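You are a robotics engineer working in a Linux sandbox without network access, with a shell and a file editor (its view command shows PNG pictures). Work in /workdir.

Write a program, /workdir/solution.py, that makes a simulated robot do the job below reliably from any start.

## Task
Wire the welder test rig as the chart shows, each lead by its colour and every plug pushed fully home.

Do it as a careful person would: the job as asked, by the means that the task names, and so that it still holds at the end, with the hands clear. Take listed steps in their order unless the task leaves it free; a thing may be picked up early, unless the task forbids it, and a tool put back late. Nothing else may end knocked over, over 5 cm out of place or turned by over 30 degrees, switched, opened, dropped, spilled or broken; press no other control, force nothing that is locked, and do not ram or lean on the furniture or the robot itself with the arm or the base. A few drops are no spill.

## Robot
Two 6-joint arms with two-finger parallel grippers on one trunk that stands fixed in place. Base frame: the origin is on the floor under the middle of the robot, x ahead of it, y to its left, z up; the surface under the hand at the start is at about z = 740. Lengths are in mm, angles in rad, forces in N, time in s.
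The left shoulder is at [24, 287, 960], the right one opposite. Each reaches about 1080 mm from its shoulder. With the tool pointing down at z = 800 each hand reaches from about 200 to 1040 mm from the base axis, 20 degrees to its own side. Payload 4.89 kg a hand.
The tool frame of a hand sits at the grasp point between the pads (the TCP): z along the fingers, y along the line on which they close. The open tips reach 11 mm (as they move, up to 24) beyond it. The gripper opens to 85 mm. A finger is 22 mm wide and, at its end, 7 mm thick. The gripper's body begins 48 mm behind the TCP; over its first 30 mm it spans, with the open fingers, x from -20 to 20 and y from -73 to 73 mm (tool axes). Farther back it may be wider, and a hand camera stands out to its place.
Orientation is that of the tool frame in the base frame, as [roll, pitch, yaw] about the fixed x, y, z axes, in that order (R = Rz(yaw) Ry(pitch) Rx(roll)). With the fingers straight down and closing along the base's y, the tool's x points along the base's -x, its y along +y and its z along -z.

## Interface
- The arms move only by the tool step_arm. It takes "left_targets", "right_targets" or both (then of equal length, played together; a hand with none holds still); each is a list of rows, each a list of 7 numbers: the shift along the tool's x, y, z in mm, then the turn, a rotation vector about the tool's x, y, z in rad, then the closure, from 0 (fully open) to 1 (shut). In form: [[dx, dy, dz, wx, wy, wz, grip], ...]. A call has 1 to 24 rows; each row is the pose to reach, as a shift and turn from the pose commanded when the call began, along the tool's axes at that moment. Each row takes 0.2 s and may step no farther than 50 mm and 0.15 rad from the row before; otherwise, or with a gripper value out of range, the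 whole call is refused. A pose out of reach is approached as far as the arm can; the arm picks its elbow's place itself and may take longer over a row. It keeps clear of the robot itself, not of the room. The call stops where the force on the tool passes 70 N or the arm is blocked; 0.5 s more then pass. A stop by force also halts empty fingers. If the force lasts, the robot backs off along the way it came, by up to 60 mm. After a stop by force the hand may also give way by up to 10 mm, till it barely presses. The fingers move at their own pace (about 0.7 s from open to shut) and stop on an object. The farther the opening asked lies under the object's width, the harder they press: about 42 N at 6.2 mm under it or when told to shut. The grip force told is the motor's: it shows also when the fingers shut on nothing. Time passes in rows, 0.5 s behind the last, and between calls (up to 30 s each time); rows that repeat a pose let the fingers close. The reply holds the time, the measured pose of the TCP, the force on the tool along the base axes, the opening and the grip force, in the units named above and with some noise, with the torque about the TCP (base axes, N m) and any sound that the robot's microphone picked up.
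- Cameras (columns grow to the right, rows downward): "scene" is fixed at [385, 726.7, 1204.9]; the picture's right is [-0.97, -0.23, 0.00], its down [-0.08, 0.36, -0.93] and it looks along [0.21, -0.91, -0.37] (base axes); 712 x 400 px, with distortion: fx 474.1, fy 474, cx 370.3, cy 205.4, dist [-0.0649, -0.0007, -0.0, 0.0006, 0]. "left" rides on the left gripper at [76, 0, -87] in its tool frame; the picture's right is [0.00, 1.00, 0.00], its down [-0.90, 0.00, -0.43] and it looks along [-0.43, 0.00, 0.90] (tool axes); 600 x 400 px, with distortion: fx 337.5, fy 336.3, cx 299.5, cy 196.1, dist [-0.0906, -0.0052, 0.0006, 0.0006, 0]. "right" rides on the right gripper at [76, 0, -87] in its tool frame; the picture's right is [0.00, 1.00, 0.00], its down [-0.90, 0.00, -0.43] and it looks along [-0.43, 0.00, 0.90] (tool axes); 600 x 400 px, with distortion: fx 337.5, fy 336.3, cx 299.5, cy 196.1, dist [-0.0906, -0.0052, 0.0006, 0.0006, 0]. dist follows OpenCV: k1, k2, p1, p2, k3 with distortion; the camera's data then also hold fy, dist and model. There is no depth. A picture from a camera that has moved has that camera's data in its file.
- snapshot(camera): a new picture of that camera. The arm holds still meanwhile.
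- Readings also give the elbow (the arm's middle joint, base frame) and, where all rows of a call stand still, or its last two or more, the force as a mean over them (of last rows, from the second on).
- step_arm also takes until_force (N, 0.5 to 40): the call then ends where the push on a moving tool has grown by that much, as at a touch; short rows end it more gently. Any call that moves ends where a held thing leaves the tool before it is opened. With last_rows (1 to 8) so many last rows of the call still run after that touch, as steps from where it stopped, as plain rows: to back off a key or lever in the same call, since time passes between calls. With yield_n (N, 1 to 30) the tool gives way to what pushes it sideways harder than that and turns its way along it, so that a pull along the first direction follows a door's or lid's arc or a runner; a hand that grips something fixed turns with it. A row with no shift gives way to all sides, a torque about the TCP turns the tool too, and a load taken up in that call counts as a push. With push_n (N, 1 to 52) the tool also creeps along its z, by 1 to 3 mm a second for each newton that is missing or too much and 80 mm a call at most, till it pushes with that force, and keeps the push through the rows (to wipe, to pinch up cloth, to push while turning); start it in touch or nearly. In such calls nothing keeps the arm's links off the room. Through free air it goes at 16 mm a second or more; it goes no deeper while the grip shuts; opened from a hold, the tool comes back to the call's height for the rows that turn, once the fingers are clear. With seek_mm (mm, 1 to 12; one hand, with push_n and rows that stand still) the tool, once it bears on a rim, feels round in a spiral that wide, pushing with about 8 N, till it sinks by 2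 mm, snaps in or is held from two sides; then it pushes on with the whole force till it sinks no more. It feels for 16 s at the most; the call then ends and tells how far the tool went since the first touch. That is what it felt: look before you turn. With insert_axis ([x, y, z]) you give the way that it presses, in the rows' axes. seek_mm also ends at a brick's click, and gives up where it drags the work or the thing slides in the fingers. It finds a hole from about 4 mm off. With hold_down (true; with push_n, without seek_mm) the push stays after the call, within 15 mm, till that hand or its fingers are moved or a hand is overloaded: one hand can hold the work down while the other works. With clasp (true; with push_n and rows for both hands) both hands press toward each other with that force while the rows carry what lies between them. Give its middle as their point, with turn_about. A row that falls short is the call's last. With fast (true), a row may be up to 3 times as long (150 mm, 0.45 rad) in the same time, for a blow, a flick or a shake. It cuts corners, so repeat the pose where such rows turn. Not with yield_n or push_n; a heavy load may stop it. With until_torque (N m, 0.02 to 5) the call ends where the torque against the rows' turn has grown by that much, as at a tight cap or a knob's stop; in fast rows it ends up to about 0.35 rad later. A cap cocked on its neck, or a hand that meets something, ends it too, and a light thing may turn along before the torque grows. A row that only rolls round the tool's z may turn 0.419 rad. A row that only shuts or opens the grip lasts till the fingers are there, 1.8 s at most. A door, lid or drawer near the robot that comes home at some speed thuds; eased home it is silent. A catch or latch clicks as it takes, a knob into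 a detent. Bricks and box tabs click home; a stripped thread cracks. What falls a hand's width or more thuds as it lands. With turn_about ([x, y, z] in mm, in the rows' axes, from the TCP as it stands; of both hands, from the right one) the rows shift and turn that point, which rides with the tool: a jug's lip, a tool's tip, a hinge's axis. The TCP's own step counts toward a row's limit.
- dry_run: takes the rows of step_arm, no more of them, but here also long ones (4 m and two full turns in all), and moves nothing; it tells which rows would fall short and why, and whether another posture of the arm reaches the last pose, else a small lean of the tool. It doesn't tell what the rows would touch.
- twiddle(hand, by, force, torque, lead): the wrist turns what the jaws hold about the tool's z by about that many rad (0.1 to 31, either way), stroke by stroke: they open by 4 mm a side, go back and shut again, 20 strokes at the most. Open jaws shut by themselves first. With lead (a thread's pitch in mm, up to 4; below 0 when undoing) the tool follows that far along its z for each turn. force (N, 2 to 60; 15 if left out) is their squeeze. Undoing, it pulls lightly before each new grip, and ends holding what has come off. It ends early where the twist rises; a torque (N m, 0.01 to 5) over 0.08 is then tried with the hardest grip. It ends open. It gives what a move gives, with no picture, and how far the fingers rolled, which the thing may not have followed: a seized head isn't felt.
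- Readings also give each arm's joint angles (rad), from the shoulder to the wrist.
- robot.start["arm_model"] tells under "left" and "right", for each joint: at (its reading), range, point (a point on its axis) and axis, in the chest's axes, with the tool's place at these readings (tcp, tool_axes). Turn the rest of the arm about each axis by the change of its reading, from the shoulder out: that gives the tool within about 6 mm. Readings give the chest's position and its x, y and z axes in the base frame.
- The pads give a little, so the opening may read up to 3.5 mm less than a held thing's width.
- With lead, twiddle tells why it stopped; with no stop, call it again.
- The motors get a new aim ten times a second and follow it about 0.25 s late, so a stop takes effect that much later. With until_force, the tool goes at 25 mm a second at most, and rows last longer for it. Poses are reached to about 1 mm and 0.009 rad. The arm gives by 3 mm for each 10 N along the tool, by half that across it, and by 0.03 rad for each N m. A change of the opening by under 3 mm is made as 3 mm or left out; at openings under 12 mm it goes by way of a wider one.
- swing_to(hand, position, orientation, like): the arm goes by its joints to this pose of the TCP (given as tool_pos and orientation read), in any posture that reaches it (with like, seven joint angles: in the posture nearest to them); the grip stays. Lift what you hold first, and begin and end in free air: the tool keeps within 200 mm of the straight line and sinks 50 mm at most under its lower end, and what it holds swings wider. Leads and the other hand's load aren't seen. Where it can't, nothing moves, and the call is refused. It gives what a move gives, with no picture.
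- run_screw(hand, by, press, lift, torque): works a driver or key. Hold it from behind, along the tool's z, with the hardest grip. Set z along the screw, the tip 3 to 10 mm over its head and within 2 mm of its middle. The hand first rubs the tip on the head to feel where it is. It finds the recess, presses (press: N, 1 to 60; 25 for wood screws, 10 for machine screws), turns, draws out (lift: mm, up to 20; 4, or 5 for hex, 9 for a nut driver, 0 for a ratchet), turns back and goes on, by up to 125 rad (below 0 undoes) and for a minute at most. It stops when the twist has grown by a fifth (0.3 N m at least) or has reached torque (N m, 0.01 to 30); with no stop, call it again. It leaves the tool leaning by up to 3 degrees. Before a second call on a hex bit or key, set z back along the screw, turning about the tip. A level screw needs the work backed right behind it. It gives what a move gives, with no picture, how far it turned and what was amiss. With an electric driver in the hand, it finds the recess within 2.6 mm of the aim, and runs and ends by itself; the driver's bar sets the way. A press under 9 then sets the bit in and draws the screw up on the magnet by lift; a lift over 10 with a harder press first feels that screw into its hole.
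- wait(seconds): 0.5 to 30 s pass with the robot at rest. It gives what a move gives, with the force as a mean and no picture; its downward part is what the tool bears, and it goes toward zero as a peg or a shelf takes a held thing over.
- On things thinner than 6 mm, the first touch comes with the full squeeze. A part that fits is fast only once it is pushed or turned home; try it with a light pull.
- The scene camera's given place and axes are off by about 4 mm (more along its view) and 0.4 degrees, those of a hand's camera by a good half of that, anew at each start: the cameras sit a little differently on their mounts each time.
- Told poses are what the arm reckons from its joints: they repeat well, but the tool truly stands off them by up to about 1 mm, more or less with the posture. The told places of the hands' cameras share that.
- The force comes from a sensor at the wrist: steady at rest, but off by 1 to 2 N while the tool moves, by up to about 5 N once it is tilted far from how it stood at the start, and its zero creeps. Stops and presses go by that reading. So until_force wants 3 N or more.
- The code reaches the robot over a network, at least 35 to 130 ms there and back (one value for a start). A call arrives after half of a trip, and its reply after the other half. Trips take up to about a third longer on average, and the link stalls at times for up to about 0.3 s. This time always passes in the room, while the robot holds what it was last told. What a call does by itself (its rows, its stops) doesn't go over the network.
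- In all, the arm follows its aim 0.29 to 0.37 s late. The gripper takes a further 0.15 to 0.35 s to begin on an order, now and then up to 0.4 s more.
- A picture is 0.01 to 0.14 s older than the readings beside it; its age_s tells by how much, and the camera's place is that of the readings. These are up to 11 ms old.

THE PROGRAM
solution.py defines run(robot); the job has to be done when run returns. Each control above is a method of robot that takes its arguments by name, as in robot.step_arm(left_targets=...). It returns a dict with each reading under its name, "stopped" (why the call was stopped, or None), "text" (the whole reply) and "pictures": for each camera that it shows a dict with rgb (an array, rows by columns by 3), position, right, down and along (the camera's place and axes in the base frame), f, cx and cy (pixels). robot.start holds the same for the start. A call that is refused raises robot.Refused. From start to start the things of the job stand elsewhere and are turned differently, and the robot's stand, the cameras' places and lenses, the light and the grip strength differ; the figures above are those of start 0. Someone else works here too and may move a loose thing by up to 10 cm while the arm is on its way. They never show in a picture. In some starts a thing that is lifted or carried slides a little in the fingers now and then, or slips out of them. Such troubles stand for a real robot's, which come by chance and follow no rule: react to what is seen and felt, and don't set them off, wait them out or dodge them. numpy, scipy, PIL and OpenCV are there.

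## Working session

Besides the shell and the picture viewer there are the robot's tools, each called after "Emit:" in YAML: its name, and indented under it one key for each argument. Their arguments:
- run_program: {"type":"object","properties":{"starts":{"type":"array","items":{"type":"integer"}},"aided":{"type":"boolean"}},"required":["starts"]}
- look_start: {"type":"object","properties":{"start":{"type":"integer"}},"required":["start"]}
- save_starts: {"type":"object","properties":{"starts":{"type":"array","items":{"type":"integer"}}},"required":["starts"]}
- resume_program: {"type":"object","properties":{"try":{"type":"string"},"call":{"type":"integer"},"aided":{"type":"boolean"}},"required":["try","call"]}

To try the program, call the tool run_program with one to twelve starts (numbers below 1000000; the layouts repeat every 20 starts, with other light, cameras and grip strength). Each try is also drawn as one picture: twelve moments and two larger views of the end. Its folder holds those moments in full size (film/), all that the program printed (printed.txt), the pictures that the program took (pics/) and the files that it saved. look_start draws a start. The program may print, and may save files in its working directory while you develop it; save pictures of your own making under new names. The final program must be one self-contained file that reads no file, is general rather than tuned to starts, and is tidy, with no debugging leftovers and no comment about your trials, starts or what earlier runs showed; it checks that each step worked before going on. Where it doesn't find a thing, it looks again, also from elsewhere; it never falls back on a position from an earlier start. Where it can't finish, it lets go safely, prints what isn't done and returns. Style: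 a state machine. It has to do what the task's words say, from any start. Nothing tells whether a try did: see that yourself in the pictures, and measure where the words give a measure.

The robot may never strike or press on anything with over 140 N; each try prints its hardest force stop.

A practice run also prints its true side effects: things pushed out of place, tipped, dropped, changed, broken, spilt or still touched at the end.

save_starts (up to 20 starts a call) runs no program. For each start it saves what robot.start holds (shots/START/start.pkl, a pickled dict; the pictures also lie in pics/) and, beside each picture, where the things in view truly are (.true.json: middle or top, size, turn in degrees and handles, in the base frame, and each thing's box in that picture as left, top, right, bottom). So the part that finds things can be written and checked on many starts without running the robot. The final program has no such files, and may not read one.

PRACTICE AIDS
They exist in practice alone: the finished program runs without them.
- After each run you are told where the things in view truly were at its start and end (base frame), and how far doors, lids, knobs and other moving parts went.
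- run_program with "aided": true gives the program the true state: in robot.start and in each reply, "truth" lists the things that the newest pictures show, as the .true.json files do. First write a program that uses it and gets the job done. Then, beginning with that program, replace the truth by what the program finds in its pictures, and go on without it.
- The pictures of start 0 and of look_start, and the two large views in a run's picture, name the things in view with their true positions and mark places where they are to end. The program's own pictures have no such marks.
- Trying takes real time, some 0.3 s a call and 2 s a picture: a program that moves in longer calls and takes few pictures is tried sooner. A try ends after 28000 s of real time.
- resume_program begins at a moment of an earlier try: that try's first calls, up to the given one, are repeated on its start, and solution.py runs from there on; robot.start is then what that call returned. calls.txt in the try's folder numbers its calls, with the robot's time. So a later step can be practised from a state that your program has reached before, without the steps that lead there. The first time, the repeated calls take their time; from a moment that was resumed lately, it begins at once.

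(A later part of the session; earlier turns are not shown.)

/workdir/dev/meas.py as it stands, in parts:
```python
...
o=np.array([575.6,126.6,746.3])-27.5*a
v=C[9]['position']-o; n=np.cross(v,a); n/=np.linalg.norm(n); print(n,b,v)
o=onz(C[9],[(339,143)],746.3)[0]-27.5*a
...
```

View /workdir/tmp/b.png

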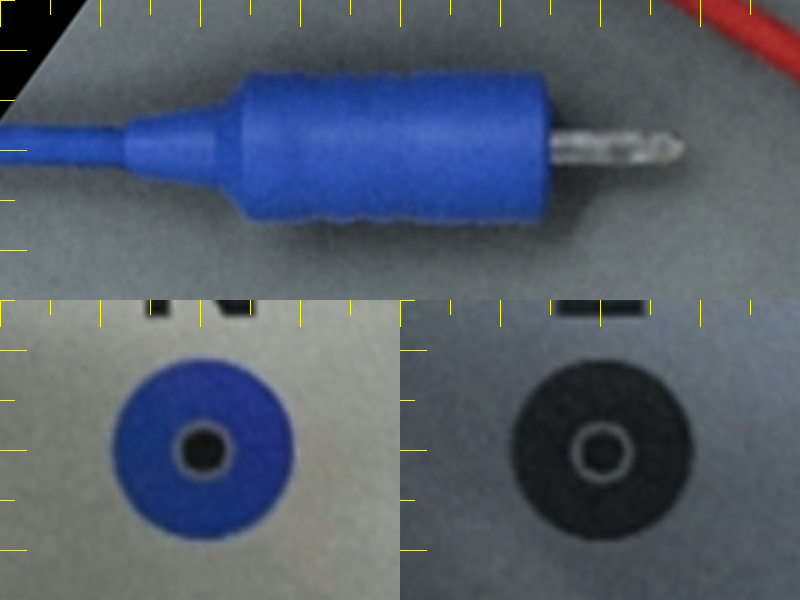

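```bash
cd /workdir
cat > dev/p1_see.py <<'EOF'
"""Wire the welder test rig as its chart shows.

The program finds the rig, reads the chart and measures the sockets with the hand cameras.
A state machine then takes one plug after the other: choose, inspect, grasp, carry, aim,
insert, release. Each step is checked by sight, force or sound, and a failed check leads to
a state that puts it right. Lengths are in mm, angles in rad and forces in N.
"""
import itertools
from dataclasses import dataclass, replace
from enum import Enum, auto

import cv2
import numpy as np
from scipy import ndimage
from scipy.optimize import least_squares
from scipy.spatial.transform import Rotation

UP = np.array([0.0, 0.0, 1.0])
TABLE_Z = 740.0

# The rig, in its own frame: x into the boxes from their faces, y to the left of the middle
# socket, z up from the table. Sockets are listed from left to right, as on the chart.
SOCKETS = {"L": 263.0, "N": 207.0, "1": 90.0, "2": 45.0, "3": 0.0, "4": -45.0, "5": -90.0,
           "PROBE": -191.0, "FLASH": -246.0, "EARTH": -301.0}
SOCKET_HEIGHT = 42.0
SOCKET_RADIUS = 9.0
RIG_BLOCKS = (  # nearest x, right y, left y, height
    (0.0, 160.0, 310.0, 113.0), (0.0, -145.0, 145.0, 74.0), (0.0, -326.0, -166.0, 113.0),
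    (15.0, -145.0, 145.0, 105.0), (45.0, -145.0, 145.0, 132.0), (185.0, -230.0, 230.0, 400.0))

# A plug, along its axis from the middle of its barrel toward its pin.
PLUG_RADIUS = 7.4
PLUG_FACE = 15.0
PLUG_TIP = 28.5
PLUG_PROFILE = ((-27.0, 2.8), (-17.5, 4.3), (-15.0, PLUG_RADIUS), (PLUG_FACE, PLUG_RADIUS))
CABLE_WIDTH = 4.0

# Hue, half its range (degrees) and least saturation of the coloured leads.
HUES = {"red": (0.0, 20.0, 0.42), "yellow": (45.0, 17.0, 0.52),
        "green": (128.0, 22.0, 0.40), "blue": (225.0, 22.0, 0.40)}
COLOURS = (*HUES, "white")


# ---------------------------------------------------------------- geometry

def unit(vector):
    return vector / np.linalg.norm(vector, axis=-1, keepdims=True)


def direction(yaw, pitch=0.0):
    return np.array([np.cos(yaw) * np.cos(pitch), np.sin(yaw) * np.cos(pitch), np.sin(pitch)])


def wrap(angle):
    return (angle + np.pi) % (2 * np.pi) - np.pi


def circle(count):
    angles = np.linspace(0, 2 * np.pi, count, endpoint=False)
    return np.column_stack([np.cos(angles), np.sin(angles)])


def grid(first, second):
    return np.stack(np.meshgrid(first, second, indexing="ij"), axis=-1)


def ramp(value, low, high):
    return np.clip((value - low) / (high - low), 0.0, 1.0)


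@dataclass
class Frame:
    """An upright frame: x along its heading, y to the left, z up."""
    origin: np.ndarray
    heading: float

    @property
    def axes(self):
        return Rotation.from_euler("z", self.heading).as_matrix()

    def at(self, x, y, z=0.0):
        return self.origin + np.stack(np.broadcast_arrays(x, y, z), axis=-1) @ self.axes.T

    def local(self, points):
        return (points - self.origin) @ self.axes


@dataclass
class Plug:
    colour: str
    centre: np.ndarray
    yaw: float
    pitch: float = 0.0
    support: float = 0.0

    @property
    def axis(self):
        return direction(self.yaw, self.pitch)

    @property
    def frame(self):
        return Frame(self.centre, self.yaw)

    def point(self, along):
        return self.centre + np.multiply.outer(along, self.axis)

    def moved(self, shift, turn):
        """The plug after the rigid motion: point -> turn @ point + shift."""
        axis = turn @ self.axis
        return replace(self, centre=turn @ self.centre + shift, yaw=np.arctan2(axis[1], axis[0]),
                       pitch=np.arcsin(np.clip(axis[2], -1, 1)))


# ---------------------------------------------------------------- pictures

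class View:
    """A picture with the camera that took it."""

    def __init__(self, picture, mount=np.zeros(6), hidden=None):
        self.rgb = picture["rgb"].astype(np.float32) + 4.0
        self.hidden = np.zeros(self.rgb.shape[:2], np.float32) if hidden is None else hidden
        self.focal = np.array([picture["f"], picture.get("fy", picture["f"])])
        self.middle = np.array([picture["cx"], picture["cy"]])
        self.dist = np.array(picture.get("dist", np.zeros(5)), float)
        self.told_position = np.array(picture["position"], float)
        self.told_axes = Rotation.from_matrix(
            np.column_stack([picture["right"], picture["down"], picture["along"]])).as_matrix()
        self.remount(mount)

    def remount(self, mount):
        """Correct the camera's told place by a shift and a turn in its own axes."""
        self.position = self.told_position + self.told_axes @ mount[:3]
        self.axes = self.told_axes @ Rotation.from_rotvec(mount[3:]).as_matrix()

    def project(self, points):
        local = (points - self.position) @ self.axes
        depth = np.maximum(local[..., 2], 1e-3)
        x, y = np.clip(local[..., 0] / depth, -1.5, 1.5), np.clip(local[..., 1] / depth, -1, 1)
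        k1, k2, p1, p2, k3 = self.dist
        r2 = x * x + y * y
        radial = 1 + r2 * (k1 + r2 * (k2 + r2 * k3))
        bent = np.stack([x * radial + 2 * p1 * x * y + p2 * (r2 + 2 * x * x),
                         y * radial + p1 * (r2 + 2 * y * y) + 2 * p2 * x * y], axis=-1)
        return bent * self.focal + self.middle

    def pick(self, pixels, image, outside=0.0):
        maps = pixels.astype(np.float32).reshape(-1, pixels.shape[-2], 2)
        values = cv2.remap(image, maps, None, cv2.INTER_LINEAR, borderValue=(outside,) * 3)
        return values.reshape(pixels.shape[:-1] + image.shape[2:])

    def colours(self, points):
        return self.pick(self.project(points), self.rgb, 4.0)

    def sees(self, points):
        return self.pick(self.project(points), self.hidden, 1.0) < 0.1

    def balance(self, points):
        """Scale the colours so that the surface at these points reads (1, 1, 1)."""
        shown = self.colours(points)[self.sees(points)]
        if len(shown) < 50:
            shown = self.rgb[self.hidden < 0.1]
        self.even = self.rgb / np.median(shown, axis=0).astype(np.float32)


def hue_mask(even, colour):
    """How surely (0 to 1) each white-balanced pixel shows a coloured lead."""
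    hue, saturation, value = np.moveaxis(cv2.cvtColor(even, cv2.COLOR_RGB2HSV), -1, 0)
    middle, spread, least = HUES[colour]
    off = np.abs((hue - middle + 180) % 360 - 180)
    return (ramp(off, spread + 4, spread - 4) * ramp(saturation, least - 0.08, least + 0.08)
            * ramp(value, 0.2, 0.35))


def tint(even, colour):
    """A channel in which a lead of this colour is brighter than its surroundings."""
    r, g, b = np.moveaxis(even, -1, 0)
    return {"red": r - 1.3 * g + 0.3 * b, "yellow": np.minimum(0.85 * r, g) - b,
            "green": g - np.maximum(r, b), "blue": b - np.maximum(r, g),
            "white": np.minimum(np.minimum(r, g), b)}[colour]


def peak_offset(before, peak, after):
    """Where a parabola through three even samples has its top, from the middle one."""
    return np.clip(0.5 * (after - before) / np.maximum(2 * peak - before - after, 1e-6), -1, 1)


def strongest(slopes, steps, weights=1.0):
    """The place and height of the highest peak in each row of slopes."""
    best = np.argmax((slopes * weights)[:, 1:-1], axis=1) + 1
    before, peak, after = (slopes[np.arange(len(best)), best + k] for k in (-1, 0, 1))
    return steps[best] + (steps[1] - steps[0]) * peak_offset(before, peak, after), peak


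# ---------------------------------------------------------------- rig and sockets

def disc_contrast(view, centres, heading):
    """How much the picture shows an even, upright disc of socket size at each centre."""
    ring = Frame(np.zeros(3), heading).at(0.0, *circle(8).T)
    inner = np.log([view.colours(centres + 0.65 * SOCKET_RADIUS * way) for way in ring])
    outer = np.log([view.colours(centres + 1.30 * SOCKET_RADIUS * way) for way in ring])
    step = np.mean(outer - inner, axis=0)
    all_round = np.sum((outer - inner) * unit(step + 1e-6), axis=-1).min(axis=0)
    unevenness = np.linalg.norm(inner.std(axis=0), axis=-1)
    return np.clip(all_round - 0.5 * unevenness, 0.0, None) * view.sees(centres)


def find_rig(views):
    """The rig's frame, found by its row of ten sockets, or None."""
    cell = 2.0
    xs, ys = np.arange(500, 1050, cell), np.arange(-760, 760, cell)
    centres = np.dstack([grid(xs, ys), np.full((len(xs), len(ys)), TABLE_Z + SOCKET_HEIGHT)])
    contrast = np.max([disc_contrast(view, centres, 0.0) for view in views], axis=0)
    contrast = ndimage.maximum_filter(np.minimum(contrast, 0.3) / 0.3, size=(5, 3))
    contrast = ndimage.uniform_filter(contrast, size=(3, 3))
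    best, rig = 5.0, None
    for heading in np.arange(-0.4, 0.401, 0.01):
        total = sum(np.roll(contrast, (round(y * np.sin(heading) / cell),
                                       round(-y * np.cos(heading) / cell)), axis=(0, 1))
                    for y in SOCKETS.values())
        row, column = np.unravel_index(np.argmax(total), total.shape)
        if total[row, column] > best:
            best = total[row, column]
            rig = Frame(np.array([xs[row], ys[column], TABLE_Z]), heading)
    return rig


def find_socket(view, guess, heading, reach):
    """Where the socket near the guess shows on the upright plane through it, or None."""
    panel = Frame(guess, heading)
    offsets = grid(*[np.arange(-reach, reach + 0.1, 1.0)] * 2)
    contrast = disc_contrast(view, panel.at(0.0, offsets[..., 0], offsets[..., 1]), heading)
    if contrast.max() < 0.05:
        return None
    weights = np.clip(contrast - 0.7 * contrast.max(), 0, None)
    centre = np.tensordot(weights, offsets, 2) / weights.sum()
    spokes, radii = circle(48), SOCKET_RADIUS + np.arange(-3.5, 3.51, 0.25)
    design = np.column_stack([spokes, np.ones(len(spokes))])
    for _ in range(2):
        flat = centre + spokes[:, None] * radii[:, None]
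        colours = view.colours(panel.at(0.0, flat[..., 0], flat[..., 1]))
        step = unit(np.median(colours[:, -1] - colours[:, 0], axis=0) + 1e-6)
        edge, _ = strongest(ndimage.gaussian_filter1d(colours @ step, 2.0, order=1), radii)
        fit = least_squares(lambda p: design @ p - edge, [0, 0, SOCKET_RADIUS],
                            loss="cauchy", f_scale=0.25)
        centre = centre + fit.x[:2]
    if abs(fit.x[2] - SOCKET_RADIUS) > 0.9 or np.mean(np.abs(fit.fun) < 0.6) < 0.7:
        return None
    return panel.at(0.0, *centre)


def measure_sockets(views, rig):
    """Fit the camera's mount and the sockets' places to views from several sides.

    Returns the mount's correction, the rig's frame and the sockets' places, or None.
    """
    ys = np.array(list(SOCKETS.values()))
    nominal = rig.at(0.0, ys, SOCKET_HEIGHT)
    sightings = []
    for view in views:
        found = {k: find_socket(view, place, rig.heading, 9.0) for k, place in enumerate(nominal)
                 if np.linalg.norm(place - view.position) < 340}
        seen = [k for k, place in found.items() if place is not None]
        if seen:
            sightings.append((view, seen, view.project(np.array([found[k] for k in seen]))))
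    if len(sightings) < 4 or sum(len(seen) for _, seen, _ in sightings) < 14:
        return None

    def unpack(p):
        frame = Frame(rig.origin + p[6:9], rig.heading + p[9])
        return p[:6], frame, frame.at(0.0, ys, SOCKET_HEIGHT) + p[10:].reshape(-1, 3)

    spread = np.array([2.0] * 3 + [0.005] * 3 + [20.0, 20.0, 3.0, 0.1] + [1.0] * 3 * len(ys))

    def misfit(p):
        mount, _, places = unpack(p)
        errors = []
        for view, seen, pixels in sightings:
            view.remount(mount)
            errors.append((view.project(places[seen]) - pixels).ravel() / 0.4)
        errors = np.concatenate(errors)
        return np.concatenate([errors / (1 + (errors / 3) ** 2) ** 0.25, p / spread])

    fit = least_squares(misfit, np.zeros(len(spread)), x_scale=spread)
    if np.median(np.abs(fit.fun[:-len(spread)])) > 1.5:
        return None
    mount, frame, places = unpack(fit.x)
    return mount, frame, dict(zip(SOCKETS, places))


# ---------------------------------------------------------------- chart

def read_chart(view, rig):
    """The colour that the chart gives each socket, or None.

    The chart draws the sockets in one row, in their order on the rig, and each lead as a
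    wire that hangs between two of them.
    """
    spots = grid(np.arange(330.0, 140.0, -1.0), np.arange(240.0, -240.0, -1.0))
    board = rig.at(190.0 + 0.37 * (spots[..., 0] - 150.0), spots[..., 1], spots[..., 0])
    view.balance(board)
    even = view.pick(view.project(board), view.even, 1.0)
    ends = []
    for colour in HUES:
        wire = (hue_mask(even, colour) > 0.5).astype(np.uint8)
        upright = cv2.morphologyEx(wire, cv2.MORPH_OPEN, np.ones((17, 1), np.uint8))
        boxes = cv2.connectedComponentsWithStats(upright)[2][1:]
        if len(boxes) < 2:
            return None
        for left, top, width, _, _ in sorted(boxes, key=lambda box: box[1])[:2]:
            ends.append((left + width / 2, top + 5, colour))
    columns, rows = np.array([end[:2] for end in ends]).T
    line = np.polyfit(columns, rows, 1)
    if np.abs(np.polyval(line, columns) - rows).max() > 6:
        return None

    light = cv2.GaussianBlur(even.min(axis=-1), (0, 0), 1.0)
    across = np.arange(light.shape[1], dtype=float)

    def beside(right, down):
        return ndimage.map_coordinates(light, [np.polyval(line, across) + down, across + right],
                                       order=1, mode="nearest")

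    dots = beside(0, 0) - np.max([beside(-8, -2), beside(8, -2), beside(0, -9)], axis=0)
    for _ in range(2):
        for column, _, _ in ends:
            dots[np.abs(across - column) < 12] = 0.0
        if dots.max() < 0.12:
            return None
        ends.append((float(np.argmax(dots)), 0, "white"))
    ends.sort()
    if np.diff([end[0] for end in ends]).min() < 12:
        return None
    return {socket: end[2] for socket, end in zip(SOCKETS, ends)}


# ---------------------------------------------------------------- plugs

def outline(plug, eye):
    """Points on the plug's outline as seen from the eye, each with a neighbour along it."""
    side = unit(np.cross(plug.axis, plug.centre - eye))
    far = np.cross(plug.axis, side)
    far *= np.sign(far @ (plug.centre - eye))
    behind = 1.0 if plug.axis @ (plug.centre - eye) > 0 else -1.0
    stations, radii = np.array(PLUG_PROFILE).T
    along = np.concatenate([np.arange(-26.0, -20.0, 1.5), np.arange(-13.0, 14.0, 2.0)])
    arc = np.radians([-65, -52, -39, -26, 26, 39, 52, 65])
    shoulder = np.radians([-75, -62, -50, 50, 62, 75])

    def points(shift):
        flank = [plug.point(along + sign * shift)
                 + sign * np.outer(np.interp(along + sign * shift, stations, radii), side)
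                 for sign in (1, -1)]
        rims = [plug.point(end * (PLUG_FACE - 0.2))
                + (PLUG_RADIUS - 0.2) * (np.outer(np.sin(angles - 0.1 * end * shift), side)
                                         - np.outer(np.cos(angles - 0.1 * end * shift),
                                                    end * behind * far))
                for end, angles in ((1, arc), (-1, shoulder))]
        return np.concatenate(flank + rims)

    return points(0.0), points(0.3)


def fit_plug(views, guess, spread, start=None, reaches=(5.0, 2.5, 1.2)):
    """Fit a plug's outline to its edges in the views.

    spread tells how far x, y, z (in the guess's frame), yaw and pitch may be off the guess.
    The result's support is the share of the visible outline that lies on an edge.
    """
    def posed(p):
        return replace(guess, centre=guess.frame.at(*p[:3]), yaw=guess.yaw + p[3],
                       pitch=guess.pitch + p[4])

    spread = np.array([*spread, 0.25])
    start = start or guess
    pose = np.array([*guess.frame.local(start.centre), wrap(start.yaw - guess.yaw),
                     start.pitch - guess.pitch, 0.0])
    channels = [tint(view.even, guess.colour) for view in views]
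    for reach in reaches:
        edges = []
        for view, channel in zip(views, channels):
            points, neighbours = outline(posed(pose), view.position)
            pixels = view.project(points)
            normals = unit(view.project(neighbours) - pixels)[:, ::-1] * [1, -1]
            normals *= np.sign(np.sum(normals * (pixels - pixels.mean(axis=0))))
            scale = view.focal[0] / np.linalg.norm(guess.centre - view.position)
            half = int(reach * scale * 2) + 4
            steps = 0.5 * np.arange(-half, half + 1)
            profile = view.pick(pixels[:, None] + normals[:, None] * steps[:, None], channel)
            falls = -ndimage.gaussian_filter1d(profile, 2.0, order=1, mode="nearest")
            offsets, heights = strongest(falls, steps, 1 - 0.5 * (steps / steps[-1]) ** 2)
            visible = view.sees(points)
            edges.append((view, pixels + normals * offsets[:, None], normals, visible,
                          visible * ramp(heights, 0.003, 0.015), scale))

        def distances(p):
            return [np.sum((view.project(outline(posed(p), view.position)[0]) - found) * normals,
                           axis=1) + p[5] for view, found, normals, *_ in edges]

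        def misfit(p):
            errors = [edge[4] * d / 0.5 / (1 + (d / (0.3 * reach * edge[5])) ** 2) ** 0.4
                      for edge, d in zip(edges, distances(p))]
            return np.concatenate([*errors, p / spread])

        pose = least_squares(misfit, pose, x_scale=spread, max_nfev=8).x
    support = [np.sum(edge[4] * (np.abs(d) < 0.6 + 0.3 * edge[5])) / max(edge[3].sum(), 25)
               for edge, d in zip(edges, distances(pose))]
    return replace(posed(pose), support=min(support))


class TopView:
    """The table in front of the rig as a view shows it, seen from above at 1 mm a pixel."""
    NEAR, RIGHT = -380, -620

    def __init__(self, view, rig, height):
        self.view, self.rig, self.height = view, rig, height
        spots = grid(np.arange(self.NEAR, -2.0), np.arange(self.RIGHT, 560.0))
        points = rig.at(spots[..., 0], spots[..., 1], height)
        self.visible = view.sees(points)
        even = view.pick(view.project(points), cv2.GaussianBlur(view.even, (0, 0), 0.6), 1.0)
        even[~self.visible] = 1.0
        self.masks = {colour: hue_mask(even, colour) for colour in HUES}
        light = even.min(axis=-1)
        coarse = np.clip(light[::3, ::3] * 100, 1, 255).astype(np.uint8)
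        table = cv2.resize(cv2.medianBlur(coarse, 19), light.shape[::-1]) / 100.0
        self.masks["white"] = (ramp(light / np.maximum(table, 0.6), 1.12, 1.28)
                               * ramp(light / even.max(axis=-1), 0.7, 0.8)).astype(np.float32)

    def pick(self, image, points):
        cells = self.rig.local(points)[..., :2] - [self.NEAR, self.RIGHT]
        return ndimage.map_coordinates(image, np.moveaxis(cells, -1, 0), order=1)

    def likeness(self, colour, centres, yaw):
        """How much a plug with its cable seems to lie at each of these centres."""
        def mean(along, across):
            spots = grid(np.array(along, float), np.array(across, float)).reshape(-1, 2)
            points = centres[:, None] + Frame(np.zeros(3), yaw).at(*spots.T)
            return self.pick(self.masks[colour], points).mean(axis=1)

        barrel = mean(range(-12, 13, 4), (-5, -2, 2, 5))
        tail = mean((-21, -24, -27, -31), (0,))
        around = (mean(range(-12, 13, 6), (-12, 12)) + mean((-26, -30), (-7, 7))
                  + mean((22, 25), (-4, 0, 4)))
        return barrel * (0.7 + 0.3 * tail) - 0.3 * around

    def plugs(self, colour):
        """The plugs of this colour that lie on the table."""
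        thick = cv2.GaussianBlur(self.masks[colour], (0, 0), 4.5)
        peaks = np.argwhere((thick == ndimage.maximum_filter(thick, 21)) & (thick > 0.55))
        wide = cv2.blur(self.masks[colour], (45, 45))
        shifts = grid(np.arange(-10.0, 11, 2), np.arange(-10.0, 11, 2)).reshape(-1, 2)
        found = []
        for row, column in [peak for peak in peaks if wide[tuple(peak)] < 0.6][:12]:
            centres = self.rig.at(row + self.NEAR + shifts[:, 0],
                                  column + self.RIGHT + shifts[:, 1], self.height)
            yaws = np.radians(np.arange(-180, 180, 10))
            scores = np.array([self.likeness(colour, centres, yaw) for yaw in yaws])
            turn, spot = np.unravel_index(np.argmax(scores), scores.shape)
            if scores[turn, spot] < 0.45:
                continue
            plug = fit_plug([self.view], Plug(colour, centres[spot], yaws[turn]), LYING)
            if plug.support > 0.5:
                found.append(plug)
        return distinct(found)


LYING = (8.0, 8.0, 0.7, 0.3, 0.04)


def distinct(plugs):
    """The plugs, best seen first, without second sightings of the same one."""
    kept = []
    for plug in sorted(plugs, key=lambda plug: -plug.support):
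        if all(np.linalg.norm(plug.centre - other.centre) > 13 for other in kept):
            kept.append(plug)
    return kept
EOF
cat > dev/t1.py <<'EOF'
import sys,pickle,time;sys.path.insert(0,'dev')
from p1_see import *
np.set_printoptions(precision=1,suppress=True)
for s in range(20,30):
    S=pickle.load(open(f'runs/007_start{s}/shots.pkl','rb'))
    V=[View(x[1]) for x in S]
    t=time.time(); rig=find_rig(V[:2]); t1=time.time()-t
    ch=[read_chart(v,rig) for v in V[2:4]]
    print(s,rig,round(t1,1),[c and ''.join(x[0] for x in c.values()) for c in ch])
    for k in (4,5):
        v=V[k]; g=grid(np.arange(-250.,-10,5),np.arange(-380.,380,5)); v.balance(rig.at(g[...,0],g[...,1]))
        t=time.time(); top=TopView(v,rig,7.5); out=[]
        truth=[x for x in S[k][4] if 'plug' in x['name']]
        for c in COLOURS:
            for p in top.plugs(c):
                tr=[x for x in truth if x['name'].startswith(c)]
                b=min(tr,key=lambda x:np.linalg.norm(p.centre-x['centre'])) if tr else None
                out.append(f"{c[0]}{p.centre-b['centre']}{np.degrees(p.yaw)-b['yaw']-90:.0f}/{p.support:.2f}" if b else f'{c} FALSE {p.centre} {p.support:.2f}')
        print('  ',len(out),'of',len(truth),round(time.time()-t,1),' '.join(out))
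EOF
python3 dev/t1.py
```

```text
20 Frame(origin=array([694., -70., 740.]), heading=np.float64(-0.009999999999999676)) 0.7 [None, None]
   6 of 10 0.7 r[-0.5 -0.8  0.5]0/1.00 r[-0.1 -0.3  0.5]0/1.00 y[-0.4 -1.7  0.5]2/0.96 b[-1.4 -0.2  0.5]-0/0.92 w[ 0.7 -1.7  0.4]-0/1.00 w[ 0.7 -1.7  0.5]-0/0.98
   5 of 10 0.6 r[-1.2  0.5  0.5]1/0.98 y[-0.8  0.2  0.5]0/1.00 y[-1.2  0.1  0.5]-0/1.00 w[-0.6  0.6  0.5]0/0.96 w[-0.6  0.2  0.5]1/0.94
21 Frame(origin=array([740., -72., 740.]), heading=np.float64(0.010000000000000342)) 0.6 [None, None]
   8 of 10 0.8 r[-2.2 -4.1  0.5]-0/1.00 r[-2.4 -3.3  0.4]-0/0.98 y[-2.4 -3.7 -0.5]2/0.96 y[-2.1 -3.   0.5]-178/0.67 b[-2.8 -4.1  0.4]0/1.00 b[-2.6 -4.   0.4]0/1.00 w[-3.1 -3.3  0.4]-0/1.00 w[-3.2 -3.1  0.4]-0/1.00
   7 of 10 0.8 r[-0.2 -0.1  0.4]0/1.00 y[-0.2 -0.   0.5]0/1.00 y[-0.4 -0.4 -0.5]-0/0.94 g[ 0.2 -0.3  0.5]0/1.00 g[-0.1 -0.1  0.5]0/0.98 w[-0.5  0.1  0.4]0/1.00 w[-0.9  0.   0.4]1/0.88
22 Frame(origin=array([ 688., -124.,  740.]), heading=np.float64(0.010000000000000342)) 0.6 [None, 'rbbrwygwyg']
   6 of 10 0.7 r[-4.5 -6.5 -0.5]-177/0.75 r[-4.6 -6.9  0.5]-179/0.72 b[-4.9 -4.1  0.5]1/1.00 b[-4.2 -4.2  0.5]1/0.98 w[-4.3 -5.4  0.4]-0/1.00 w[-4.4 -5.3  0.4]-0/0.94
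   7 of 10 0.9 r[-1.8 -3.  -0.5]-181/0.74 y[-1.3 -3.   0.5]0/0.98 y[-2.1 -2.7  0.5]1/0.98 g[-2.3 -3.4  0.5]-0/1.00 g[-2.1 -2.4  0.5]-0/0.98 w[-1.7 -2.7  0.5]1/1.00 w[-1.8 -3.2  0.5]1/0.98
23 Frame(origin=array([794., -70., 740.]), heading=np.float64(-0.019999999999999685)) 0.6 [None, None]
   7 of 10 0.7 r[-1.9 -1.3  0.4]-1/1.00 r[-1.7 -0.3  0.4]-0/1.00 y[-2.5 -1.3  0.4]-1/1.00 b[-2.1 -0.9  0.4]0/1.00 b[-2.1 -1.6  0.4]-0/1.00 w[-1.8 -1.2  0.4]-0/1.00 w[-1.8 -1.6  0.4]-0/0.98
   9 of 10 0.9 r[-2.1 -2.5  0.5]0/1.00 r[-2.2 -2.2  0.5]1/1.00 y[-2.9 -0.3  0.4]-0/1.00 y[-3.2 -1.2  0.4]0/1.00 g[-2.  -0.9  0.4]-1/1.00 g[-2.1 -0.1  0.4]-0/1.00 b[-3.5 -3.5  0.4]1/1.00 w[-3.1 -2.1  0.4]1/1.00 w[-2.8 -1.7  0.4]1/1.00
24 Frame(origin=array([838., -22., 740.]), heading=np.float64(0.010000000000000342)) 0.6 [None, None]
   9 of 10 1.1 r[-4.7 -0.1 -0.6]1/1.00 r[-4.8 -0.5  0.4]0/1.00 y[-4.7 -0.2  0.4]-1/1.00 y[-4.8  0.1  0.4]-1/1.00 g[-3.7 -1.6  0.5]-0/0.94 b[-5.2  0.1  0.4]0/1.00 b[-5.9 -0.7  0.4]0/1.00 w[-5.3  0.2  0.4]-0/1.00 w[-4.   0.2  0.4]-1/0.96
   8 of 10 1.1 r[-0.8 -0.1  0.5]1/1.00 r[-1.4  0.3 -0.5]-1/0.96 y[-1.  -1.2  0.4]0/1.00 y[-0.8 -0.6  0.4]0/1.00 g[-0.9 -1.9  0.5]-0/1.00 g[-1.3 -1.9  0.4]-0/1.00 w[0.1 0.2 0.4]0/1.00 w[-0.3  0.5  0.4]1/0.98
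25 Frame(origin=array([792., -16., 740.]), heading=np.float64(0.010000000000000342)) 0.6 [None, None]
   7 of 10 0.8 r[-3.6  5.8  0.4]-0/1.00 r[-4.2  4.5  0.4]-0/1.00 y[-2.3  7.5  0.4]-1/1.00 b[-4.   2.7  0.4]0/1.00 b[-4.1  1.3  0.4]0/1.00 w[-2.   4.5 -0.6]2/1.00 w[-2.4  5.8  0.4]1/1.00
   8 of 10 0.8 r[ 0.1 -1.6  0.4]1/1.00 r[ 0.6 -2.4  0.4]1/1.00 y[-0.4  0.1  0.4]-0/1.00 y[-0.5  1.2  0.4]-0/1.00 g[-0.5  4.7  0.4]-1/1.00 g[-0.5  3.3  0.4]-1/1.00 w[ 1.8 -1.5 -0.6]0/1.00 w[ 0.7 -1.   0.4]1/1.00
26 Frame(origin=array([740.,  30., 740.]), heading=np.float64(3.3306690738754696e-16)) 0.6 [None, None]
   8 of 10 0.9 r[-2.5  2.9  0.4]0/1.00 r[-2.1  3.9  0.4]0/1.00 y[-1.6  4.3  0.5]-0/1.00 y[-2.6  4.1  0.5]-0/1.00 b[-2.7  4.2  0.4]0/1.00 b[-3.   3.7  0.4]0/1.00 w[-2.5  3.8  0.5]-1/1.00 w[-2.4  3.8  0.4]0/0.98
   6 of 10 0.8 y[-5.  -1.1  0.5]1/0.98 y[-4.5 -1.5  0.5]0/0.96 g[-5.1 -2.3  0.5]-0/1.00 g[-4.5 -3.3  0.4]-0/1.00 w[-5.2  2.1  0.5]5/0.96 w[-4.8 -1.3  0.4]1/0.92
27 Frame(origin=array([838., -18., 740.]), heading=np.float64(0.010000000000000342)) 0.6 [None, None]
   9 of 10 1.0 r[-6.1 -0.1  0.4]-1/1.00 r[-5.7  0.3  0.4]-1/1.00 y[-6.3  3.2  0.4]-1/1.00 y[-6.   2.4  0.4]-1/1.00 g[-6.   4.1  0.4]-0/1.00 b[-4.6  0.2  0.4]-0/1.00 b[-5.2  0.3 -0.6]-0/1.00 w[-6.4  1.   0.4]-1/0.96 w[-6.   2.   0.4]-1/0.94
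   7 of 10 1.0 r[ 2.6 12.1  0.5]0/1.00 y[1.  3.3 0.5]0/1.00 y[1.5 5.9 0.5]0/1.00 g[-1.4  3.2  0.5]0/1.00 g[-0.6  5.3  0.5]0/1.00 w[ 2.5 11.1  0.5]-1/0.96 w[2.2 8.3 0.4]0/0.86
28 Frame(origin=array([894., -68., 740.]), heading=np.float64(-0.019999999999999685)) 0.6 [None, None]
   6 of 10 1.0 r[-0.7 -0.3  0.4]-1/1.00 r[-0.2 -0.4  0.4]-1/1.00 y[-0.6 -1.1  0.5]-0/1.00 b[0.2 1.4 0.4]0/1.00 b[0.  0.5 0.4]0/1.00 w[-0.3 -0.3  0.4]-1/0.98
   6 of 10 1.2 r[-2.6  0.1  0.4]1/1.00 y[-2.3 -0.2  0.4]-1/1.00 y[-2.6  0.9  0.4]-1/1.00 g[-3.3  1.8  0.4]-1/1.00 w[-2.2  1.2  0.4]-0/0.94 w[-1.8  0.1  0.4]1/0.86
29 Frame(origin=array([738.,  28., 740.]), heading=np.float64(-0.019999999999999685)) 0.6 [None, None]
   8 of 9 0.8 r[-0.3 -0.6  0.4]0/1.00 r[ 0.1 -0.9  0.4]0/1.00 y[ 0.2 -0.9  0.5]-1/1.00 y[-0.6 -0.6  0.4]-1/1.00 b[ 0.2 -1.1  0.5]1/0.98 b[ 0.4 -1.4  0.5]0/0.96 w[-0.5 -1.   0.4]-0/1.00 w[-0.4 -1.1  0.4]-0/1.00
   6 of 10 0.7 y[-6.   0.1  0.5]-0/1.00 y[-5.4  0.4  0.5]-0/0.98 g[-6.3 -0.4  0.4]-0/1.00 g[-6.1 -0.2  0.4]-0/1.00 w[-5.3  0.   0.4]1/0.94 w[-5.6  3.6  0.5]4/0.65
```

```bash
cd /workdir; cat > dev/t2.py <<'EOF'
import sys,pickle,time;sys.path.insert(0,'dev')
from p1_see import *
ims=[]
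for s in (20,22,28,29):
    S=pickle.load(open(f'runs/007_start{s}/shots.pkl','rb'))
    V=[View(x[1]) for x in S]
    rig=find_rig(V[:2]); view=V[3 if s!=20 else 2]
    spots = grid(np.arange(330.0, 140.0, -1.0), np.arange(240.0, -240.0, -1.0))
    board = rig.at(190.0 + 0.37 * (spots[..., 0] - 150.0), spots[..., 1], spots[..., 0])
    view.balance(board)
    even = view.pick(view.project(board), view.even, 1.0)
    m=np.dstack([np.max([hue_mask(even,c) for c in HUES],0)]*3)
    ims.append(np.hstack([np.clip(even[...,::-1]*200,0,255),m*255]))
cv2.imwrite('tmp/b.png',np.vstack(ims))
EOF
python3 dev/t2.py
```

```text
[ WARN:0@3.293] global loadsave.cpp:1063 imwrite_ Unsupported depth image for selected encoder is fallbacked to CV_8U.
```

View /workdir/tmp/b.png

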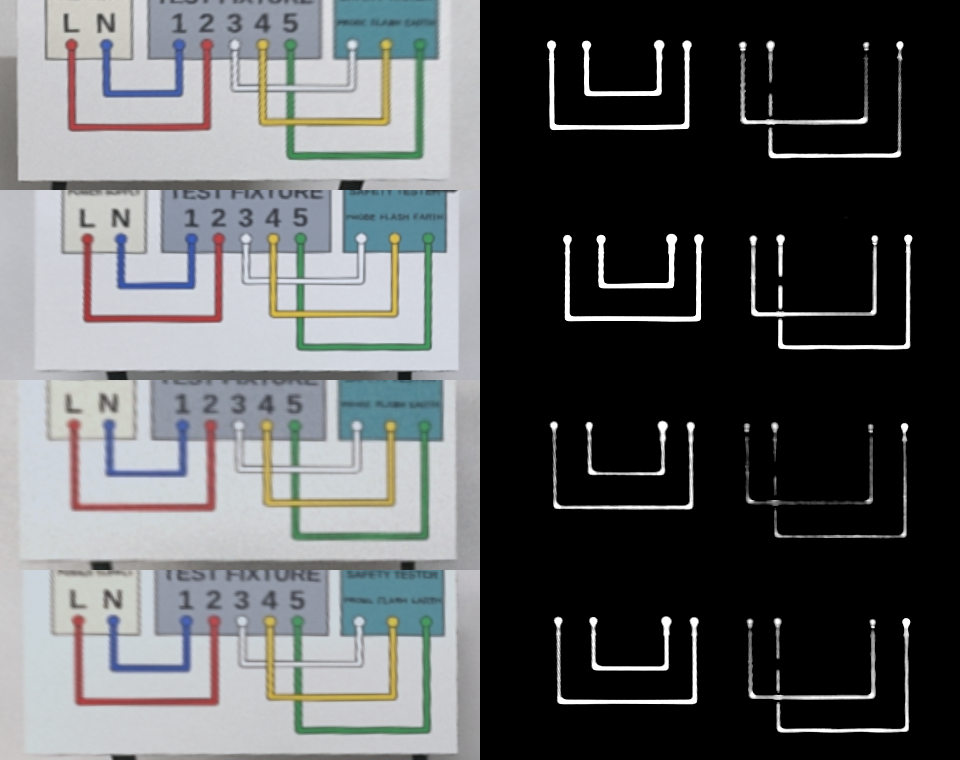

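```bash
cd /workdir; python3 - <<'EOF'
s=open('dev/p1_see.py').read()
a=s.index('    spots = grid(np.arange(330.0, 140.0'); b=s.index('# ---------------------------------------------------------------- plugs')
s=s[:a]+'''    spots = grid(np.arange(340.0, 150.0, -1.0), np.arange(250.0, -250.0, -1.0))
    board = rig.at(190.0 + 0.37 * (spots[..., 0] - 150.0), spots[..., 1], spots[..., 0])
    view.balance(board)
    even = view.pick(view.project(board), view.even, 1.0)
    columns = np.arange(even.shape[1])
    ends, tops = [], []

    def take_two(scores, least, colour):
        for _ in range(2):
            taken = [np.abs(columns - column) < 12 for column, _ in ends]
            free = np.where(np.any(taken, axis=0), 0.0, scores)
            if free.max() < least:
                return False
            ends.append((int(np.argmax(free)), colour))
        return True

    for colour in HUES:
        wire = cv2.GaussianBlur(hue_mask(even, colour, pale=0.18), (0, 0), 1.5)
        if not take_two(wire.sum(axis=0), 20.0, colour):
            return None
        tops += [np.argmax(wire[:, column] > 0.5) for column, _ in ends[-2:]]
    if np.ptp(tops) > 14:
        return None

    light = cv2.GaussianBlur(even.min(axis=-1), (0, 0), 1.0)
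    row = int(np.median(tops)) + 5
    around = [np.roll(light[row - 2], 8), np.roll(light[row - 2], -8), light[row - 9]]
    if not take_two(light[row] - np.max(around, axis=0), 0.12, "white"):
        return None
    return {socket: colour for socket, (_, colour) in zip(SOCKETS, sorted(ends))}


'''+s[b:]
s=s.replace('''def hue_mask(even, colour):
    """How surely (0 to 1) each white-balanced pixel shows a coloured lead."""''','''def hue_mask(even, colour, pale=0.0):
    """How surely (0 to 1) each white-balanced pixel has a lead's colour, or a paler one."""''')
s=s.replace("ramp(saturation, least - 0.08, least + 0.08)","ramp(saturation + pale, least - 0.08, least + 0.08)")
s=s.replace('''    return (ramp(off, spread + 4, spread - 4) * ramp(saturation + pale, least - 0.08, least + 0.08)
            * ramp(value, 0.2, 0.35))''','''    return (ramp(off, spread + 4, spread - 4) * ramp(saturation + pale - least, -0.08, 0.08)
            * ramp(value, 0.2, 0.35))''')
s=s.replace('''            if plug.support > 0.5:
                found.append(plug)''','''            if plug.support > 0.5 and self.view.sees(plug.point(np.array([-30.0, 0, 24]))).all():
                found.append(plug)''')
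open('dev/p1_see.py','w').write(s)
EOF
python3 dev/t1.py | cut -c1-130 | grep -v '^  '
cat > dev/p2_hand.py <<'EOF'


# ---------------------------------------------------------------- hands

FULL_OPENING = 85.0
FINGER_TIP = 23.6  # beyond the TCP, at the small openings used on plugs and cables
CAMERA_IN_TOOL = np.array([76.0, 0.0, -87.0])
# Cuts through a finger: distance from its tip, half its width, its thickness.
FINGER = ((0.0, 11.0, 7.5), (12.0, 11.0, 9.0), (18.0, 11.5, 13.0), (37.0, 14.0, 21.0),
          (48.0, 19.0, 33.0), (70.0, 20.0, 44.0))


def tool_axes(yaw, tilt):
    """Fingers down, their tips leaning ahead by tilt toward the heading yaw."""
    return Rotation.from_euler("ZY", [yaw, -tilt]).as_matrix() @ np.diag([-1.0, 1.0, -1.0])


def finger_corners(width):
    """The corners of both fingers' cuts in the tool frame: finger, cut, corner, xyz."""
    tip = FINGER_TIP - 13.0 * max(width - 15.0, 0.0) ** 2 / 70.0 ** 2
    return np.array([[[(x, side * y, tip - back) for x in (-half, half)
                       for y in (width / 2, width / 2 + thick)]
                      for back, half, thick in FINGER] for side in (1, -1)])


class Hand:
    """One arm with its gripper and camera."""

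    def __init__(self, robot, name):
        self.robot, self.name = robot, name
        self.side = 1.0 if name == "left" else -1.0
        self.reply = robot.start
        self.aim, self.aim_axes = self.position, self.axes
        self.closure = 0.0
        self.mount = np.zeros(6)
        self.rig, self.sockets = None, None
        self.sounds = []

    def reading(self, name):
        return np.array(self.reply[f"{self.name}_{name}"], float)

    @property
    def position(self):
        return self.reading("tool_pos")

    @property
    def axes(self):
        return Rotation.from_euler("xyz", self.reading("orientation")).as_matrix()

    @property
    def force(self):
        return self.reading("contact_force")

    @property
    def width(self):
        return float(self.reading("gripper_width"))

    def step(self, rows, **options):
        """Play rows from the commanded pose. Returns whether they ran to their end."""
        targets = [[*map(float, row), self.closure] for row in rows]
        self.reply = self.robot.step_arm(**{f"{self.name}_targets": targets}, **options)
        self.sounds += [line for line in self.reply["text"].splitlines() if line.startswith("heard")]
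        if self.reply["stopped"] or "commanded pose is now" in self.reply["text"]:
            self.aim, self.aim_axes = self.position, self.axes
            return False
        self.aim = self.aim + self.aim_axes @ rows[-1][:3]
        self.aim_axes = self.aim_axes @ Rotation.from_rotvec(rows[-1][3:]).as_matrix()
        return True

    def move(self, position, axes=None, opening=None, stride=40.0, settle=0, **options):
        """Go straight to a pose. Returns whether nothing stopped the hand."""
        axes = self.aim_axes if axes is None else axes
        if opening is not None:
            self.closure = 1.0 - opening / FULL_OPENING
        while True:
            shift = self.aim_axes.T @ (position - self.aim)
            turn = Rotation.from_matrix(self.aim_axes.T @ axes).as_rotvec()
            count = int(max(np.linalg.norm(shift) / stride, np.linalg.norm(turn) / 0.13)) + 1
            rows = [np.concatenate([shift, turn]) * (k + 1) / count for k in range(count)]
            rows += rows[-1:] * settle
            if not self.step(rows[:24], **options):
                return False
            if len(rows) <= 24:
                return True

    def grip(self, opening):
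        self.move(self.aim, opening=opening, settle=4)

    def place_camera(self, position, yaw, tilt):
        axes = tool_axes(yaw, tilt)
        return self.move(position - axes @ CAMERA_IN_TOOL, axes, FULL_OPENING, settle=1)

    def look(self):
        """A new picture, with the part that the fingers hide marked."""
        picture = self.robot.snapshot(camera=self.name)["pictures"][self.name]
        view = View(picture, self.mount)
        corners = view.project(self.position + finger_corners(self.width) @ self.axes.T)
        for finger in corners:
            for cuts in zip(finger, finger[1:]):
                hull = cv2.convexHull(np.concatenate(cuts).round().astype(np.int32))
                cv2.fillConvexPoly(view.hidden, hull, 1.0)
        return view
EOF
cat dev/p1_see.py dev/p2_hand.py > solution.py; cat >> solution.py <<'EOF'

import pickle
def run(robot):
    L, Q = Hand(robot, 'left'), Hand(robot, 'right')
    shots = []
    def snap(a, tag):
        r = robot.snapshot(camera=a.name)
        shots.append((a.name, r['pictures'][a.name], a.position, a.axes, r.get('truth'), tag, a.width))
        return View(r['pictures'][a.name])
    Q.move(np.array([480, -280, 1000.]), tool_axes(0, 0.55))
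    L.move(np.array([480, 200, 1000.]), tool_axes(0, 0.55))
    rig = find_rig([snap(L, 'rig'), snap(Q, 'rig')])
    for a, o in ((L, Q), (Q, L)):
        o.move(np.array([450, o.side * 480, 1080.]), tool_axes(0, 0))
        m = 130 if a is L else -150
        for x, y, z, yaw, tilt in ((-230, m, 210, 0, 0.5), (-190, m + 110, 160, -0.6, 0.5), (-190, m - 110, 160, 0.6, 0.5),
                                   (-215, m, 100, 0, 0.85), (-160, m, 175, 0, 0.1), (-150, m + 60, 150, 0, 0.26), (-150, m - 60, 150, 0, 0.26)):
            ok = a.place_camera(rig.at(x, y, z), rig.heading + yaw, tilt)
            print(a.name, ok, np.round(a.position - a.aim, 1), a.reply['stopped'])
            snap(a, 'cal')
        a.place_camera(rig.at(-200, m * 1.3, 290), rig.heading, -0.1); snap(a, 'table')
        if a is L:
            a.place_camera(rig.at(-160, 0, 290), rig.heading, 1.13); snap(a, 'chart')
    pickle.dump(shots, open('shots.pkl', 'wb'))
EOF
```

```text
20 Frame(origin=array([694., -70., 740.]), heading=np.float64(-0.009999999999999676)) 0.6 ['rbbrwygwyg', 'rbbrwygwyg']
21 Frame(origin=array([740., -72., 740.]), heading=np.float64(0.010000000000000342)) 0.6 ['rbbrwygwyg', 'rbbrwygwyg']
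22 Frame(origin=array([ 688., -124.,  740.]), heading=np.float64(0.010000000000000342)) 0.6 ['rbbrwygwyg', 'rbbrwygwyg']
23 Frame(origin=array([794., -70., 740.]), heading=np.float64(-0.019999999999999685)) 0.6 ['rbbrwygwyg', 'rbbrwygwyg']
24 Frame(origin=array([838., -22., 740.]), heading=np.float64(0.010000000000000342)) 0.5 ['rbbrwygwyg', 'rbbrwygwyg']
25 Frame(origin=array([792., -16., 740.]), heading=np.float64(0.010000000000000342)) 0.6 ['rbbrwygwyg', 'rbbrwygwyg']
26 Frame(origin=array([740.,  30., 740.]), heading=np.float64(3.3306690738754696e-16)) 0.5 ['rbbrwygwyg', 'rbbrwygwyg']
27 Frame(origin=array([838., -18., 740.]), heading=np.float64(0.010000000000000342)) 0.5 ['rbbrwygwyg', 'rbbrwygwyg']
28 Frame(origin=array([894., -68., 740.]), heading=np.float64(-0.019999999999999685)) 0.6 ['rbbrwygwyg', 'rbbrwygwyg']
29 Frame(origin=array([738.,  28., 740.]), heading=np.float64(-0.019999999999999685)) 0.6 ['rbbrwygwyg', 'rbbrwygwyg']
```

Emit:
run_program:
  starts: [22,27,28]
  aided: true

```text
start 22: the program ran to its end; ended at 47 s after 40 calls; force stops 0; side effects: none; picture: runs/008_start22/film.png
truly, at the start (base frame, mm): red test lead middle [419.0, -78.0, 743.0]; red test plug middle [528.0, -41.0, 748.0], turned -94.0 degrees; red test plug middle [526.0, -127.0, 747.0], turned -94.0 degrees; blue test lead middle [515.0, 214.0, 743.0]; blue test plug middle [631.0, 204.0, 747.0], turned -117.0 degrees; blue test plug middle [592.0, 127.0, 747.0], turned -117.0 degrees; green test lead middle [525.0, -459.0, 743.0]; green test plug middle [619.0, -390.0, 747.0], turned -76.0 degrees; green test plug middle [640.0, -474.0, 747.0], turned -76.0 degrees; white test lead middle [517.0, -49.0, 743.0]; white test plug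 middle [629.0, -17.0, 747.0], turned -96.0 degrees; white test plug middle [620.0, -103.0, 747.0], turned -96.0 degrees; yellow test lead middle [501.0, -251.0, 743.0]; yellow test plug middle [606.0, -202.0, 747.0], turned -87.0 degrees; yellow test plug middle [612.0, -288.0, 747.0], turned -87.0 degrees; cotton wiping cloth middle [623.0, -723.0, 758.0], its own corners [[577.0, -719.0, 741.0], [630.0, -833.0, 756.0], [565.0, -762.0, 777.0], [698.0, -597.0, 743.0]], 22% lying open
truly, at the end (base frame, mm): red test lead middle [419.0, -78.0, 743.0]; red test plug middle [528.0, -41.0, 748.0], turned -94.0 degrees; red test plug middle [526.0, -127.0, 747.0], turned -94.0 degrees; blue test lead middle [515.0, 214.0, 743.0]; blue test plug middle [631.0, 204.0, 747.0], turned -117.0 degrees; blue test plug middle [592.0, 127.0, 747.0], turned -117.0 degrees; green test lead middle [525.0, -459.0, 743.0]; green test plug middle [619.0, -390.0, 747.0], turned -76.0 degrees; green test plug middle [640.0, -474.0, 747.0], turned -76.0 degrees; white test lead middle [517.0, -49.0, 743.0]; white test plug middle [629.0, -17.0, 747.0], turned -96.0 degrees; white test plug middle [620.0, -103.0, 747.0], turned -96.0 degrees; yellow test lead middle [501.0, -251.0, 743.0]; yellow test plug middle [606.0, -202.0, 747.0], turned -87.0 degrees; yellow test plug middle [612.0, -288.0, 747.0], turned -87.0 degrees; ribbed handle middle [740.0, 510.0, 786.0], turned -90.0 degrees
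left True [ 0.2  0.3 -0.8] None
left True [-0.6 -0.1 -0.1] None
left True [ 0.1  0.8 -0.3] None
left True [ 0.1  0.1 -0.2] None
left True [-0.1  0.1  0.2] None
left True [-0.   0.4  0.1] None
left True [-0.   0.2 -0.6] None
right True [-0.3  0.4  0.1] None
right True [ 0.1  0.3 -0.5] None
right True [0.1 0.5 0.4] None
right True [0.2 0.2 0.2] None
right True [0.2 0.  0.4] None
right True [0.3 0.6 0.1] None
right True [ 0.2 -0.4  0.5] None

start 27: the program ran to its end; ended at 46 s after 40 calls; force stops 0; side effects: none; picture: runs/008_start27/film.png
truly, at the start (base frame, mm): red test lead middle [673.0, 98.0, 743.0]; red test plug middle [774.0, 157.0, 747.0], turned -81.0 degrees; red test plug middle [786.0, 72.0, 747.0], turned -81.0 degrees; blue test lead middle [556.0, 126.0, 741.0]; blue test plug middle [654.0, 188.0, 747.0], turned -79.0 degrees; blue test plug middle [670.0, 104.0, 748.0], turned -79.0 degrees; green test lead middle [597.0, -154.0, 744.0]; green test plug middle [710.0, -157.0, 747.0], turned -113.0 degrees; green test plug middle [684.0, -234.0, 747.0], turned -113.0 degrees; white test lead middle [696.0, -2.0, 743.0]; white test plug middle [807.0, 34.0, 747.0], turned -94.0 degrees; white test plug middle [800.0, -52.0, 747.0], turned -94.0 degrees; yellow test lead middle [660.0, -155.0, 743.0]; yellow test plug middle [768.0, -112.0, 747.0], turned -90.0 degrees; yellow test plug middle [768.0, -198.0, 747.0], turned -90.0 degrees
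truly, at the end (base frame, mm): red test lead middle [673.0, 98.0, 743.0]; red test plug middle [774.0, 157.0, 747.0], turned -81.0 degrees; red test plug middle [786.0, 72.0, 747.0], turned -81.0 degrees; blue test lead middle [556.0, 126.0, 741.0]; blue test plug middle [654.0, 188.0, 747.0], turned -79.0 degrees; blue test plug middle [670.0, 104.0, 748.0], turned -79.0 degrees; green test lead middle [597.0, -154.0, 744.0]; green test plug middle [710.0, -157.0, 747.0], turned -113.0 degrees; green test plug middle [684.0, -234.0, 747.0], turned -113.0 degrees; white test lead middle [696.0, -2.0, 743.0]; white test plug middle [807.0, 34.0, 747.0], turned -94.0 degrees; white test plug middle [800.0, -52.0, 747.0], turned -94.0 degrees; yellow test lead middle [660.0, -155.0, 743.0]; yellow test plug middle [768.0, -112.0, 747.0], turned -90.0 degrees; yellow test plug middle [768.0, -198.0, 747.0], turned -90.0 degrees
left True [-0.4  0.5  0. ] None
left True [-0.4 -0.1  0.1] None
left True [-0.7  0.2  0.4] None
left True [-0.1  0.1 -0.7] None
left True [0.6 0.3 0.6] None
left True [-0.2  0.3  0. ] None
left True [-0.   0.2  0.3] None
right True [-0.   0.7  0.5] None
right True [-0.1  0.6  0. ] None
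right True [-0.1  0.1  0.7] None
right True [-0.4  0.6  1. ] None
right True [ 0.2  0.4 -0. ] None
right True [-0.2  0.7  0.6] None
right True [0.4 0.8 0.4] None

start 28: the program ran to its end; ended at 49 s after 40 calls; force stops 0; side effects: none; picture: runs/008_start28/film.png
truly, at the start (base frame, mm): red test lead middle [700.0, -67.0, 743.0]; red test plug middle [781.0, 14.0, 747.0], turned -66.0 degrees; red test plug middle [817.0, -63.0, 747.0], turned -67.0 degrees; blue test lead middle [664.0, 254.0, 743.0]; blue test plug middle [775.0, 221.0, 747.0], turned -129.0 degrees; blue test plug middle [721.0, 153.0, 747.0], turned -129.0 degrees; green test lead middle [722.0, -369.0, 743.0]; green test plug middle [823.0, -310.0, 747.0], turned -81.0 degrees; green test plug middle [835.0, -395.0, 747.0], turned -81.0 degrees; white test lead middle [705.0, -74.0, 744.0]; white test plug middle [818.0, -25.0, 747.0], turned -85.0 degrees; white test plug middle [807.0, -113.0, 747.0], turned -87.0 degrees; yellow test lead middle [674.0, -253.0, 743.0]; yellow test plug middle [744.0, -160.0, 747.0], turned -58.0 degrees; yellow test plug middle [789.0, -234.0, 747.0], turned -58.0 degrees
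truly, at the end (base frame, mm): red test lead middle [700.0, -67.0, 743.0]; red test plug middle [781.0, 14.0, 747.0], turned -66.0 degrees; red test plug middle [817.0, -63.0, 747.0], turned -67.0 degrees; blue test lead middle [664.0, 254.0, 743.0]; blue test plug middle [775.0, 221.0, 747.0], turned -129.0 degrees; blue test plug middle [721.0, 153.0, 747.0], turned -129.0 degrees; green test lead middle [722.0, -369.0, 743.0]; green test plug middle [823.0, -310.0, 747.0], turned -81.0 degrees; green test plug middle [835.0, -395.0, 747.0], turned -81.0 degrees; white test lead middle [705.0, -74.0, 744.0]; white test plug middle [818.0, -25.0, 747.0], turned -85.0 degrees; white test plug middle [807.0, -113.0, 747.0], turned -87.0 degrees; yellow test lead middle [674.0, -253.0, 743.0]; yellow test plug middle [744.0, -160.0, 747.0], turned -58.0 degrees; yellow test plug middle [789.0, -234.0, 747.0], turned -58.0 degrees
left True [-0.   0.3 -1.1] None
left True [ 0.2 -0.1 -0.2] None
left True [-0.1 -0.   0. ] None
left True [0.4 0.4 0.3] None
left True [0.6 0.2 0.2] None
left True [0.6 0.3 0.2] None
left True [ 0.5 -0.2  0.3] None
right True [-0.1 -0.1  0. ] None
right True [-0.4 -0.1  0. ] None
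right True [0.6 0.2 0.5] None
right True [-0.  -0.6  0.3] None
right True [ 0.2 -0.4 -0.1] None
right True [ 0.6 -0.2  0. ] None
right True [ 0.3 -0.4  0.3] None
```

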